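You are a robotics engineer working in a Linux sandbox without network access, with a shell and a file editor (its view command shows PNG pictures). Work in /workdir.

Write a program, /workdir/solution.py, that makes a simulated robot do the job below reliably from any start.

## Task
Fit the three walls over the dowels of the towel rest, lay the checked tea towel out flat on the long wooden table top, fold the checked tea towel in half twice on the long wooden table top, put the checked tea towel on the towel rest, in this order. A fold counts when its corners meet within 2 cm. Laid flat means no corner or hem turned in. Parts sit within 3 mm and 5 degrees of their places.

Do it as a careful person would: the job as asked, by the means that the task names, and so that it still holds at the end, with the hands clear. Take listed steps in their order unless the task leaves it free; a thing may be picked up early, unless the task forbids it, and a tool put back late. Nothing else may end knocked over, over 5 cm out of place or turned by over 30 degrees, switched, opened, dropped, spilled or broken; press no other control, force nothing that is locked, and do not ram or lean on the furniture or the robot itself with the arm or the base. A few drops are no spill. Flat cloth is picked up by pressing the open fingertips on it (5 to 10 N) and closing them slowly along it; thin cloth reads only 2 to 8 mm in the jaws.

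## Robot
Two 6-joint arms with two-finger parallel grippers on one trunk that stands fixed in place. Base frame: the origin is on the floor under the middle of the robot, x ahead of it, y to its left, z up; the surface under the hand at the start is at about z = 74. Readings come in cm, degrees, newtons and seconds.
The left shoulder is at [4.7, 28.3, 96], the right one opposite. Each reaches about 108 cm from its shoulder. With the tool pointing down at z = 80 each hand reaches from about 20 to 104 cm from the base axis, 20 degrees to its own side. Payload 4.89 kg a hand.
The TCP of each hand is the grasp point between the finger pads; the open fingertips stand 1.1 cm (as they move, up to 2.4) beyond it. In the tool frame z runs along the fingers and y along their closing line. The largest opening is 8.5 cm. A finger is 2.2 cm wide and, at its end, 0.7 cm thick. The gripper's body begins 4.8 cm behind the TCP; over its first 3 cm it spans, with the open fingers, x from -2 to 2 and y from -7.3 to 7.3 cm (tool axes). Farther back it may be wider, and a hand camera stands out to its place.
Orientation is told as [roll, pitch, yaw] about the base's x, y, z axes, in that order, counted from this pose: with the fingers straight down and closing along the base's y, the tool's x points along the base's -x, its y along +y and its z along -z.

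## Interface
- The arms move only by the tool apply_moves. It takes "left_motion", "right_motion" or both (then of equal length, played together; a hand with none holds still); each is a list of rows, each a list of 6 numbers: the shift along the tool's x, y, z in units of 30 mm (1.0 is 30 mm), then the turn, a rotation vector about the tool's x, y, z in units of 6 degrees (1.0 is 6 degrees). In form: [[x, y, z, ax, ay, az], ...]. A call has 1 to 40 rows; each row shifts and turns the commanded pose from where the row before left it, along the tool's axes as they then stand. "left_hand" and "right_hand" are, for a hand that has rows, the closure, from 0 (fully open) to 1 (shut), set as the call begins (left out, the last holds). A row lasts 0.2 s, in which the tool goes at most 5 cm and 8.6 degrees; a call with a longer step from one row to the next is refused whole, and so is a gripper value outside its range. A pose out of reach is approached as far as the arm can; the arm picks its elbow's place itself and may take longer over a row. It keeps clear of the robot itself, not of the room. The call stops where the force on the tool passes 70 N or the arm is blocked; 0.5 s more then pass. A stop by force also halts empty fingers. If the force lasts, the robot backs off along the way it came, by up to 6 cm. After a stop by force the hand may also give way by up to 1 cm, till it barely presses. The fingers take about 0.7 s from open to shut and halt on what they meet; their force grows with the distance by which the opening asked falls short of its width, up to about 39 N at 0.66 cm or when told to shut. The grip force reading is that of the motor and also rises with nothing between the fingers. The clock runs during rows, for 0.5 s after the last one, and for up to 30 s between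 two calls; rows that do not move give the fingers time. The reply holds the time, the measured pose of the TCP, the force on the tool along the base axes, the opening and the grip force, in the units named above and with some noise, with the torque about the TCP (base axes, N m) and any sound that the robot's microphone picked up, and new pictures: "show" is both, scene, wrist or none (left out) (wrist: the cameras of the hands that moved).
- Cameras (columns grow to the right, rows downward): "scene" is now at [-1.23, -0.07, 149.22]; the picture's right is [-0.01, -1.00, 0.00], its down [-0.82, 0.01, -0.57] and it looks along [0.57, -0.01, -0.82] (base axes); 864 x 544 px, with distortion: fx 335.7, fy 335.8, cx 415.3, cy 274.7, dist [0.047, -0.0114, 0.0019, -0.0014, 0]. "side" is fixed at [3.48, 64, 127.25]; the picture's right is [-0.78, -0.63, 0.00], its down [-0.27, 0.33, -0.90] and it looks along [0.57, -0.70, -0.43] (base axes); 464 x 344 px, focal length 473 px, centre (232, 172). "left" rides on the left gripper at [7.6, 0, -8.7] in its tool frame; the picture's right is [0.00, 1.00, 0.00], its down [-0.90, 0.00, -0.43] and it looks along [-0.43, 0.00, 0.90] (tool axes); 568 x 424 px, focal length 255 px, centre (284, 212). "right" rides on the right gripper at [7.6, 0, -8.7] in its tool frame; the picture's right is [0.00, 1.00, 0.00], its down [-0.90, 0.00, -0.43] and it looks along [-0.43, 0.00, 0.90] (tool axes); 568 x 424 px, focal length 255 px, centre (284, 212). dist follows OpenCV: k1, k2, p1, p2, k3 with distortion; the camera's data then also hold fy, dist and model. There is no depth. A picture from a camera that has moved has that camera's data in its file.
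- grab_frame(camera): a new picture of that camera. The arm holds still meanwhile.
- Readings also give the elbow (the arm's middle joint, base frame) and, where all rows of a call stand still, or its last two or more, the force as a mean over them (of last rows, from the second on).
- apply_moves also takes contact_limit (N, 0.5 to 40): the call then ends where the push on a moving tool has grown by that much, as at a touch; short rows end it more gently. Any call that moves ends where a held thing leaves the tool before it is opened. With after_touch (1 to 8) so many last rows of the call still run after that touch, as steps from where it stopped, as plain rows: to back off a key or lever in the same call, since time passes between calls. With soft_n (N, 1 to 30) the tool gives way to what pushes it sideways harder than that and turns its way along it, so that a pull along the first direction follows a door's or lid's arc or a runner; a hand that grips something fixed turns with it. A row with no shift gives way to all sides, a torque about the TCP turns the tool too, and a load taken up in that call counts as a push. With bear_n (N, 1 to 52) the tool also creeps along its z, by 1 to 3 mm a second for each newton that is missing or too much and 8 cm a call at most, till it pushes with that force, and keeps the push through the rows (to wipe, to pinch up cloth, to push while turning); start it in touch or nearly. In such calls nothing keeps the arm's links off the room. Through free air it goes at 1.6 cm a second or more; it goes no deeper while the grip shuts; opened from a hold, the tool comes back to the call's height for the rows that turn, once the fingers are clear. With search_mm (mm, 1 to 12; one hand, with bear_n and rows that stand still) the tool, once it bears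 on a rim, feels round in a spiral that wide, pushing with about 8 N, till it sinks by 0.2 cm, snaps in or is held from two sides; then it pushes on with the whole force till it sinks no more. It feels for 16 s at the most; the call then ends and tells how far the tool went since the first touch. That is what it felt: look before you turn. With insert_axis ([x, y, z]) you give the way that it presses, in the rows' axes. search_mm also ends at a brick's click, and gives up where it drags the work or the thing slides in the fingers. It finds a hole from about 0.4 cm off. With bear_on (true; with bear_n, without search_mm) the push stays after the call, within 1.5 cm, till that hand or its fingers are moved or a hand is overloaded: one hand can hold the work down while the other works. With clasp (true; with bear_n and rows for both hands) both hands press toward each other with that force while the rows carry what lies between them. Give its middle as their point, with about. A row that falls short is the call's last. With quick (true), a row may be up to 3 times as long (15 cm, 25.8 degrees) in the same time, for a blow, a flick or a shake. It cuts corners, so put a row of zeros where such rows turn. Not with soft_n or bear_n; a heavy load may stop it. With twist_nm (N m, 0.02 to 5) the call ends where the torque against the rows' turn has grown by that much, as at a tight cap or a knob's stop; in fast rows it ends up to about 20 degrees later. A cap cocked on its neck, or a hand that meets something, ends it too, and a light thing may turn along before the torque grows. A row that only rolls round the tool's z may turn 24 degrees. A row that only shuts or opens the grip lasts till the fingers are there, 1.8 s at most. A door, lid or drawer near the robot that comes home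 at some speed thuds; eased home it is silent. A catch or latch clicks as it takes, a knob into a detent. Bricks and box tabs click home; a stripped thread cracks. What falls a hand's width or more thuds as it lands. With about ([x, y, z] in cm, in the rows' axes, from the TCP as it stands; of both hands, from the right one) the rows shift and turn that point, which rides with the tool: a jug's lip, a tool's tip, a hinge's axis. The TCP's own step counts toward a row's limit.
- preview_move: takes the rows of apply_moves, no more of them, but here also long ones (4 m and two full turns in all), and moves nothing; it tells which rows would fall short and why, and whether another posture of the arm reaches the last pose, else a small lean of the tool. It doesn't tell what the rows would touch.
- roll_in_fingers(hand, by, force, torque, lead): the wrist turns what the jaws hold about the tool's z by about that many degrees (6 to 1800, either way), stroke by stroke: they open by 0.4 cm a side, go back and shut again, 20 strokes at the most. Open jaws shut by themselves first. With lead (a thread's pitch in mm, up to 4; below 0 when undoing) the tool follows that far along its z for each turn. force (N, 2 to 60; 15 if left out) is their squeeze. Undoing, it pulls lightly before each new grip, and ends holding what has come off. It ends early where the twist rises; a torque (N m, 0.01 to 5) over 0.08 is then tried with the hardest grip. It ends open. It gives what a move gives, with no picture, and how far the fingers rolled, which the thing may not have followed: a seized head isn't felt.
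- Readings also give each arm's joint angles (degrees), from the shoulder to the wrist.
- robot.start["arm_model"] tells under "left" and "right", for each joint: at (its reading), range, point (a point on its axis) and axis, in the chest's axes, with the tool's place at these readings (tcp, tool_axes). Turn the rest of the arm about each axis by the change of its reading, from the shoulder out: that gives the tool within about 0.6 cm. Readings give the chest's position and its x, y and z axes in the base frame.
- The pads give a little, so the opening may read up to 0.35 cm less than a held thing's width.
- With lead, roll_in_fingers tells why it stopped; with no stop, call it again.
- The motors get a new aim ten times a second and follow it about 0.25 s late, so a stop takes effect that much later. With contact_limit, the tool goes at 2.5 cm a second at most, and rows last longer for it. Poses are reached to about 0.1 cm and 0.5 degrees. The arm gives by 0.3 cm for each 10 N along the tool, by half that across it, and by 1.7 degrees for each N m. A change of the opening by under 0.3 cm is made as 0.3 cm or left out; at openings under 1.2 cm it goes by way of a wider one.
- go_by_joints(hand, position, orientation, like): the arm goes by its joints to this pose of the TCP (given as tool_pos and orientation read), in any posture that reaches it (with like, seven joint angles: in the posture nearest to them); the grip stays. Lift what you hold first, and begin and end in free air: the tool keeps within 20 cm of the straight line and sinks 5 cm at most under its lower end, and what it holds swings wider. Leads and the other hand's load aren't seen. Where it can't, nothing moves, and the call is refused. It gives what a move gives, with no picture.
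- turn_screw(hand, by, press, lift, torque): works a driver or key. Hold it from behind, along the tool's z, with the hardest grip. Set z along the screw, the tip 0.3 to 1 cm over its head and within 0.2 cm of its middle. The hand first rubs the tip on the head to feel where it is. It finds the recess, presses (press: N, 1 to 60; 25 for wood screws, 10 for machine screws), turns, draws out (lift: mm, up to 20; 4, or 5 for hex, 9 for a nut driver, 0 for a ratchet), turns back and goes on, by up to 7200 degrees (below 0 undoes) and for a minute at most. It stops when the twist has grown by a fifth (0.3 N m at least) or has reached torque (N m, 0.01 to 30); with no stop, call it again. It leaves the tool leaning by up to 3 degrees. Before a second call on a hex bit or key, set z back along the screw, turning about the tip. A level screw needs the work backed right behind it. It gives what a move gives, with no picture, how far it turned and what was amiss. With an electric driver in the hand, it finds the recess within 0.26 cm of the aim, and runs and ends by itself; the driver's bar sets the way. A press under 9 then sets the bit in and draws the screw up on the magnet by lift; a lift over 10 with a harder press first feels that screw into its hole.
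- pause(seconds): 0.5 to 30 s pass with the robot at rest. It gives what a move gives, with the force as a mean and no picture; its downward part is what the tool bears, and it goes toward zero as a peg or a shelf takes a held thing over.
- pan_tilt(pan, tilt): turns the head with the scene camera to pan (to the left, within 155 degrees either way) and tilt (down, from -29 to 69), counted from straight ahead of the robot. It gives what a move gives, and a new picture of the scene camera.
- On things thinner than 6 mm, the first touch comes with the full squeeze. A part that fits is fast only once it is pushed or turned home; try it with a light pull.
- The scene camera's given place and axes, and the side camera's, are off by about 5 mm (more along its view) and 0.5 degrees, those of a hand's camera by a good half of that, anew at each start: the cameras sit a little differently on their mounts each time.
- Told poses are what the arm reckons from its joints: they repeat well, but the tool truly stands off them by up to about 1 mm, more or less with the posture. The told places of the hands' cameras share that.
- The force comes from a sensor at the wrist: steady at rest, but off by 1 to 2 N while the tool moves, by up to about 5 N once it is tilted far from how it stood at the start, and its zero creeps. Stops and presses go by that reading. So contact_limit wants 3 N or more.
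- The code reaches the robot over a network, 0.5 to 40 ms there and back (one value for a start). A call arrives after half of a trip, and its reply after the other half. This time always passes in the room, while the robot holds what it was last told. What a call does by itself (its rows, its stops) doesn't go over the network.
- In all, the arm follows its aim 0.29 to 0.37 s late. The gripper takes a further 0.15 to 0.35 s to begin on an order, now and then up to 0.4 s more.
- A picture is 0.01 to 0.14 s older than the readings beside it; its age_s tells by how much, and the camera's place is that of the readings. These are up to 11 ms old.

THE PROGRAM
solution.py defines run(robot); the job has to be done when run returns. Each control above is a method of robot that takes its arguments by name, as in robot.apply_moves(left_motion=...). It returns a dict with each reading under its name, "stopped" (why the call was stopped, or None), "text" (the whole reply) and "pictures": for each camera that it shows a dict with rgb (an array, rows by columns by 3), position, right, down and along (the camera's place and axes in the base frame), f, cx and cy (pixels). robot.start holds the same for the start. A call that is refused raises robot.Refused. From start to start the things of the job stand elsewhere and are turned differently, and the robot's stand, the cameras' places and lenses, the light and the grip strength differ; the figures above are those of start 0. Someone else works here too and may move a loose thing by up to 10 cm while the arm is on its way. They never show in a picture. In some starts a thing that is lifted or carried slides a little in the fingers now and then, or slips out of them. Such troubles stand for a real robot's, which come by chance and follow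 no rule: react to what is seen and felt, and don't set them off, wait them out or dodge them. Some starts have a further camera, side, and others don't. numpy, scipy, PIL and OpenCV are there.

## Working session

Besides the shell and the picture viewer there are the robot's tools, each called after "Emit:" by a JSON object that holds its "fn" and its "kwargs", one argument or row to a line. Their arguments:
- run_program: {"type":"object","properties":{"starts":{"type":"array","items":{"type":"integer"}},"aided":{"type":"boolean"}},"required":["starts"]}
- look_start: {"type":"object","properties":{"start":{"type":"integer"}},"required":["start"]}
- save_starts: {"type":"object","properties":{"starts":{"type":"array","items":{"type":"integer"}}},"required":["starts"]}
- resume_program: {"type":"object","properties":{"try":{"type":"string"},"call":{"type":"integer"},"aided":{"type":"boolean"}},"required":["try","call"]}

Start 0 reads:
time: 0.0
left_tool_pos: [59.22, 23.65, 100.4]
left_orientation: [0.0, 0.0, 0.0]
left_ft_force: [0.0, 0.0, 0.0]
left_moment: [0.0, 0.0, 0.0]
left_grip_width: 8.51
left_grasp_force: 0.1
left_joint angles: [5.3, 10.5, 0.0, 99.1, 109.7, 90.0, 5.2]
left_elbow: [13.68, 40.6, 137.81]
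right_tool_pos: [69.92, -39.72, 99.89]
right_orientation: [0.0, 0.0, 0.0]
right_ft_force: [0.0, 0.0, 0.0]
right_moment: [0.0, 0.0, 0.0]
right_grip_width: 8.51
right_grasp_force: 0.1
right_joint angles: [-10.1, 20.9, 0.0, 86.4, 107.2, 90.0, -10.0]
right_elbow: [21.0, -44.0, 135.71]
chest position: [0.01, -0.02, 96.01]
chest axes: [[1.0, 0.0, 0.0], [0.0, 1.0, 0.0], [0.0, 0.0, 1.0]]
head pan, tilt: [-0.5, 55.4]
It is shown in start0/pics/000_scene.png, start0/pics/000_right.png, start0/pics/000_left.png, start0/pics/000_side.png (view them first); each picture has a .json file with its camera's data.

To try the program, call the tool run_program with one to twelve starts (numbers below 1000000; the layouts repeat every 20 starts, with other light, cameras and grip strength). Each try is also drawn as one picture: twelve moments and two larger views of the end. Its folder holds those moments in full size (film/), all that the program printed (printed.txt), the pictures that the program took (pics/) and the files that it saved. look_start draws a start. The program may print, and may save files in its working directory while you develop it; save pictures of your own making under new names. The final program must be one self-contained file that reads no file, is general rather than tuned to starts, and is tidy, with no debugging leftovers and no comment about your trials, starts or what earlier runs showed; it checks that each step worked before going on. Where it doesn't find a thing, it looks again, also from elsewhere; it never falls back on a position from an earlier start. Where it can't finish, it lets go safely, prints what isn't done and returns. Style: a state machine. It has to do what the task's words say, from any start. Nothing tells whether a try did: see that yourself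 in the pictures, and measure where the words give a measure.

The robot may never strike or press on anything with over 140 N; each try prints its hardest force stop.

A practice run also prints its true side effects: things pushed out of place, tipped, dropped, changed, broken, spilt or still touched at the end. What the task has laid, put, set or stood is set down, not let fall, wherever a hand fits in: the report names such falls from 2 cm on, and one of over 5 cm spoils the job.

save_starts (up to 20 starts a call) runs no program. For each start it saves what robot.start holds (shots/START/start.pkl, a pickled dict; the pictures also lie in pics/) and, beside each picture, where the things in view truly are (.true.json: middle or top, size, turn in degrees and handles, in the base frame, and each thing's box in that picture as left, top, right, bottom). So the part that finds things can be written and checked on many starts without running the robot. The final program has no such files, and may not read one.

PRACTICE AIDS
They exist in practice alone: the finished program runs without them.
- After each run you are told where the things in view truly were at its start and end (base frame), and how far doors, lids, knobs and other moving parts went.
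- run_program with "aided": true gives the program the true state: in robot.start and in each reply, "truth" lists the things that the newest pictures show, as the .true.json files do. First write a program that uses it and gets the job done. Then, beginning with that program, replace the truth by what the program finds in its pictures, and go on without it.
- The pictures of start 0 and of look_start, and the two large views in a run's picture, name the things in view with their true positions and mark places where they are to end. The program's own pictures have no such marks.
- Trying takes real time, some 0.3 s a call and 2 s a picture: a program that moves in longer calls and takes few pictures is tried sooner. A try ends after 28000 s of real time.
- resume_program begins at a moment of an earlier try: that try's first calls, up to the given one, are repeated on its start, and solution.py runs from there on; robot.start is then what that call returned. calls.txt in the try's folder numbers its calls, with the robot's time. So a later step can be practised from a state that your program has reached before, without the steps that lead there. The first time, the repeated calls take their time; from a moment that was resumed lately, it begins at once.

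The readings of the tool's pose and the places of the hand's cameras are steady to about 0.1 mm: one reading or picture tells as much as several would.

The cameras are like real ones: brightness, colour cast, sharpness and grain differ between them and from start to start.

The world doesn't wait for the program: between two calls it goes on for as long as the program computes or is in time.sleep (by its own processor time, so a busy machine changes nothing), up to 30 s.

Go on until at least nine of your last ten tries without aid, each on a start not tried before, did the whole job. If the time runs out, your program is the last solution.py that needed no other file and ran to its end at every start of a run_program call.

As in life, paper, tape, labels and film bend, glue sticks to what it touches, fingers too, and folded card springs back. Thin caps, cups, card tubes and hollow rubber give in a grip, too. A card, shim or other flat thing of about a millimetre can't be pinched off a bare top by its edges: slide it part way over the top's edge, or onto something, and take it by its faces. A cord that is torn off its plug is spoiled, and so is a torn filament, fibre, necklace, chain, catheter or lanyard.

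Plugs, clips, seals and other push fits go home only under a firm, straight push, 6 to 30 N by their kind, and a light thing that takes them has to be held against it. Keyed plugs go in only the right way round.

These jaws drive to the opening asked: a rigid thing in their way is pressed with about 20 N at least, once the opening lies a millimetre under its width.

```bash
cd /workdir; ls -laR . | head -50; nproc; free -g; python3 -c "import cv2, scipy, numpy; print(cv2.__version__, scipy.__version__, numpy.__version__)"; pip list 2>/dev/null | head -60
```

```text
.:
total 16
drwxr-xr-x  4 agent agent 4096 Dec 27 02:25 .
drwxr-xr-x 22 root  root  4096 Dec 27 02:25 ..
drwxr-xr-x  2 agent agent 4096 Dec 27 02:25 pics
drwxr-xr-x  3 agent agent 4096 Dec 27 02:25 start0

./pics:
total 8
drwxr-xr-x 2 agent agent 4096 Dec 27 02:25 .
drwxr-xr-x 4 agent agent 4096 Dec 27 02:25 ..

./start0:
total 12
drwxr-xr-x 3 agent agent 4096 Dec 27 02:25 .
drwxr-xr-x 4 agent agent 4096 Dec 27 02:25 ..
drwxr-xr-x 2 agent agent 4096 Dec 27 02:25 pics

./start0/pics:
total 1596
drwxr-xr-x 2 agent agent   4096 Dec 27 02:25 .
drwxr-xr-x 3 agent agent   4096 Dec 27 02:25 ..
-rw-r--r-- 1 agent agent    195 Jan  1  1970 000_left.json
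-rw-r--r-- 1 agent agent 357322 Jan  1  1970 000_left.png
-rw-r--r-- 1 agent agent    192 Jan  1  1970 000_right.json
-rw-r--r-- 1 agent agent 300102 Jan  1  1970 000_right.png
-rw-r--r-- 1 agent agent    271 Jan  1  1970 000_scene.json
-rw-r--r-- 1 agent agent 663854 Jan  1  1970 000_scene.png
-rw-r--r-- 1 agent agent    193 Jan  1  1970 000_side.json
-rw-r--r-- 1 agent agent 276045 Jan  1  1970 000_side.png
2
               total        used        free      shared  buff/cache   available
Mem:               3           0           3           0           0           3
Swap:              0           0           0
4.12.0 1.16.1 2.3.5
```

View /workdir/start0/pics/000_scene.png

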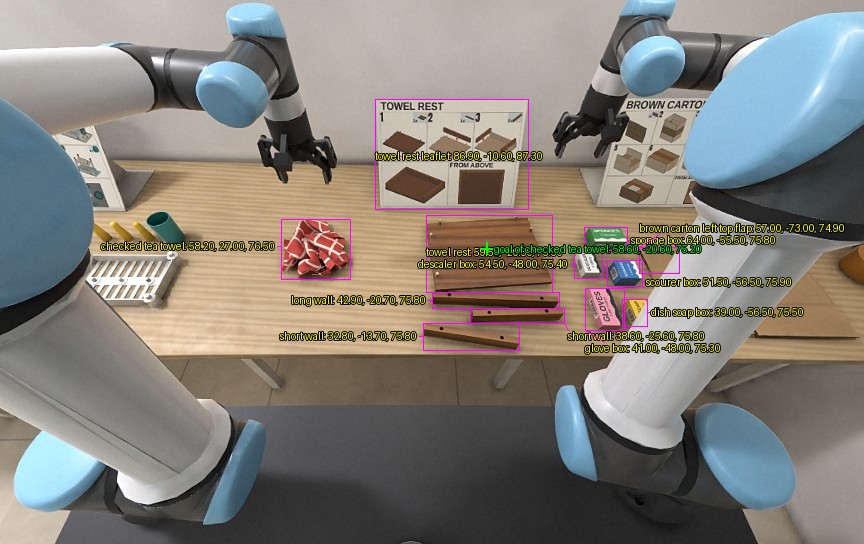

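View /workdir/start0/pics/000_right.png

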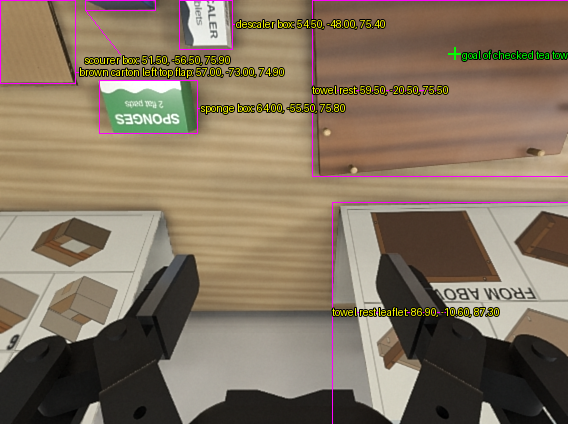

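View /workdir/start0/pics/000_left.png

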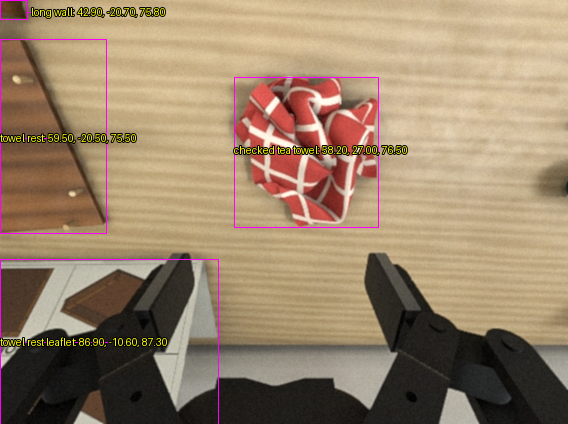

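View /workdir/start0/pics/000_side.png

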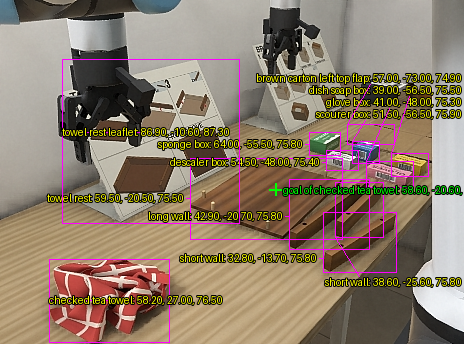

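Emit:
{"fn": "save_starts", "kwargs": {
  "starts": [0,1,2,3,4,5,6,7,8,9,10,11,12,13,14,15,16,17,18,19]
}}

```text
shots/0: start.pkl, pics/000_scene.true.json, pics/000_right.true.json, pics/000_left.true.json, pics/000_side.true.json
shots/1: start.pkl, pics/000_scene.true.json, pics/000_right.true.json, pics/000_left.true.json, pics/000_side.true.json
shots/2: start.pkl, pics/000_scene.true.json, pics/000_right.true.json, pics/000_left.true.json, pics/000_side.true.json
shots/3: start.pkl, pics/000_scene.true.json, pics/000_right.true.json, pics/000_left.true.json, pics/000_side.true.json
shots/4: start.pkl, pics/000_scene.true.json, pics/000_right.true.json, pics/000_left.true.json, pics/000_side.true.json
shots/5: start.pkl, pics/000_scene.true.json, pics/000_right.true.json, pics/000_left.true.json, pics/000_side.true.json
shots/6: start.pkl, pics/000_scene.true.json, pics/000_right.true.json, pics/000_left.true.json, pics/000_side.true.json
shots/7: start.pkl, pics/000_scene.true.json, pics/000_right.true.json, pics/000_left.true.json, pics/000_side.true.json
shots/8: start.pkl, pics/000_scene.true.json, pics/000_right.true.json, pics/000_left.true.json, pics/000_side.true.json
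shots/9: start.pkl, pics/000_scene.true.json, pics/000_right.true.json, pics/000_left.true.json, pics/000_side.true.json
shots/10: start.pkl, pics/000_scene.true.json, pics/000_right.true.json, pics/000_left.true.json, pics/000_side.true.json
shots/11: start.pkl, pics/000_scene.true.json, pics/000_right.true.json, pics/000_left.true.json, pics/000_side.true.json
shots/12: start.pkl, pics/000_scene.true.json, pics/000_right.true.json, pics/000_left.true.json, pics/000_side.true.json
shots/13: start.pkl, pics/000_scene.true.json, pics/000_right.true.json, pics/000_left.true.json, pics/000_side.true.json
shots/14: start.pkl, pics/000_scene.true.json, pics/000_right.true.json, pics/000_left.true.json, pics/000_side.true.json
shots/15: start.pkl, pics/000_scene.true.json, pics/000_right.true.json, pics/000_left.true.json, pics/000_side.true.json
shots/16: start.pkl, pics/000_scene.true.json, pics/000_right.true.json, pics/000_left.true.json, pics/000_side.true.json
shots/17: start.pkl, pics/000_scene.true.json, pics/000_right.true.json, pics/000_left.true.json, pics/000_side.true.json
shots/18: start.pkl, pics/000_scene.true.json, pics/000_right.true.json, pics/000_left.true.json, pics/000_side.true.json
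shots/19: start.pkl, pics/000_scene.true.json, pics/000_right.true.json, pics/000_left.true.json, pics/000_side.true.json
```

```bash
cd /workdir; cat start0/pics/*.json; echo; ls -R shots | head -40; cat shots/0/pics/*scene.true.json
```

```text
{"position": [51.56, 23.66, 108.92], "right": [-0.0002, 1.0, -0.0005], "down": [0.9021, 0.0004, 0.4316], "along": [0.4316, -0.0004, -0.9021], "f": 255.0, "cx": 284.0, "cy": 212.0, "age_s": 0.033}{"position": [62.38, -39.67, 108.61], "right": [-0.0001, 1.0, 0.0004], "down": [0.9023, -0.0, 0.4311], "along": [0.4311, 0.0004, -0.9023], "f": 255.0, "cx": 284.0, "cy": 212.0, "age_s": 0.039}{"position": [-1.23, -0.07, 149.22], "right": [-0.0087, -1.0, 0.0], "down": [-0.8231, 0.0072, -0.5678], "along": [0.5678, -0.005, -0.8231], "f": 335.7, "cx": 415.3, "cy": 274.7, "fy": 335.8, "dist": [0.047, -0.0114, 0.0019, -0.0014, 0], "model": "radial", "age_s": 0.034}{"position": [3.48, 64.0, 127.25], "right": [-0.7776, -0.6288, 0.0], "down": [-0.2688, 0.3324, -0.904], "along": [0.5684, -0.7029, -0.4275], "f": 472.6, "cx": 232.0, "cy": 172.0, "age_s": 0.09}
shots:
0
1
10
11
12
13
14
15
16
17
18
19
2
3
4
5
6
7
8
9

shots/0:
pics
start.pkl

shots/0/pics:
000_left.json
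000_left.png
000_left.true.json
000_right.json
000_right.png
000_right.true.json
000_scene.json
000_scene.png
000_scene.true.json
000_side.json
000_side.png
000_side.true.json

{"time_s": 0.0, "things": [{"name": "towel rest", "centre": [59.5, -20.5, 75.5], "size": [31.4, 24.0, 3.0], "yaw": -85.0, "tilt": 0, "foot_top_z": [74.0, 77.0], "box": [426, 215, 552, 292]}, {"name": "long wall", "centre": [42.9, -20.7, 75.8], "size": [31.2, 1.6, 3.6], "yaw": -92.0, "tilt": 0, "foot_top_z": [74.0, 77.6], "box": [432, 292, 559, 308]}, {"name": "short wall", "centre": [38.6, -25.6, 75.8], "size": [22.0, 1.6, 3.6], "yaw": -88.0, "tilt": 0, "foot_top_z": [74.0, 77.6], "box": [470, 308, 564, 323]}, {"name": "short wall", "centre": [32.8, -13.7, 75.8], "size": [22.0, 1.6, 3.6], "yaw": -99.0, "tilt": 0, "foot_top_z": [74.0, 77.6], "box": [423, 323, 519, 350]}, {"name": "checked tea towel", "centre": [58.2, 27.0, 76.5], "corners": [[50.2, 30.6, 74.1], [56.3, 17.3, 74.3], [70.5, 26.6, 74.1], [61.0, 36.7, 74.9]], "top_z": 81.4, "own_corners": [[62.2, 36.5, 76.3], [50.5, 26.9, 75.8], [50.6, 21.5, 77.7], [67.2, 25.4, 74.1]], "lies_open": 0.21, "box": [281, 219, 350, 279]}, {"name": "long wooden table top", "top": [64.0, 10.0, 74.0], "size": [286.0, 68.0], "yaw": 90.0}, {"name": "towel rest", "top": [58.6, -20.6, 75.2], "size": [27.6, 21.8], "yaw": -85.0}, {"name": "sponge box", "centre": [64.0, -55.5, 75.8], "size": [8.8, 5.5, 3.6], "yaw": -90.0, "tilt": 0, "foot_top_z": [74.0, 77.6], "box": [584, 227, 627, 250]}, {"name": "descaler box", "centre": [54.5, -48.0, 75.4], "size": [7.0, 4.4, 2.8], "yaw": 0.0, "tilt": 0, "foot_top_z": [74.0, 76.8], "box": [574, 252, 602, 278]}, {"name": "scourer box", "centre": [51.5, -56.5, 75.9], "size": [5.6, 5.4, 3.8], "yaw": 0.0, "tilt": 0, "foot_top_z": [74.0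, 77.8], "box": [607, 260, 642, 286]}, {"name": "towel rest leaflet", "centre": [86.9, -10.6, 87.3], "size": [42.0, 19.3, 26.5], "yaw": -89.0, "tilt": 0, "foot_top_z": [74.0, 100.5], "box": [375, 99, 528, 209]}, {"name": "glove box", "centre": [41.0, -48.0, 75.3], "size": [10.5, 5.0, 2.6], "yaw": 0.0, "tilt": 0, "foot_top_z": [74.0, 76.6], "box": [585, 288, 624, 330]}, {"name": "dish soap box", "centre": [39.0, -56.5, 75.5], "size": [7.8, 5.2, 3.0], "yaw": 0.0, "tilt": 0, "foot_top_z": [74.0, 77.0], "box": [622, 299, 647, 326]}, {"name": "brown carton left top flap", "centre": [57.0, -73.0, 74.9], "handles": [[60.5, -73.0, 74.9]], "moves": "turns", "axis": [0.0, 1.0, -0.03], "pivot": [52.7, -73.0, 74.9], "now": 0.0, "shut_open": [90.0, 0.0], "box": [639, 247, 679, 273]}]}
```

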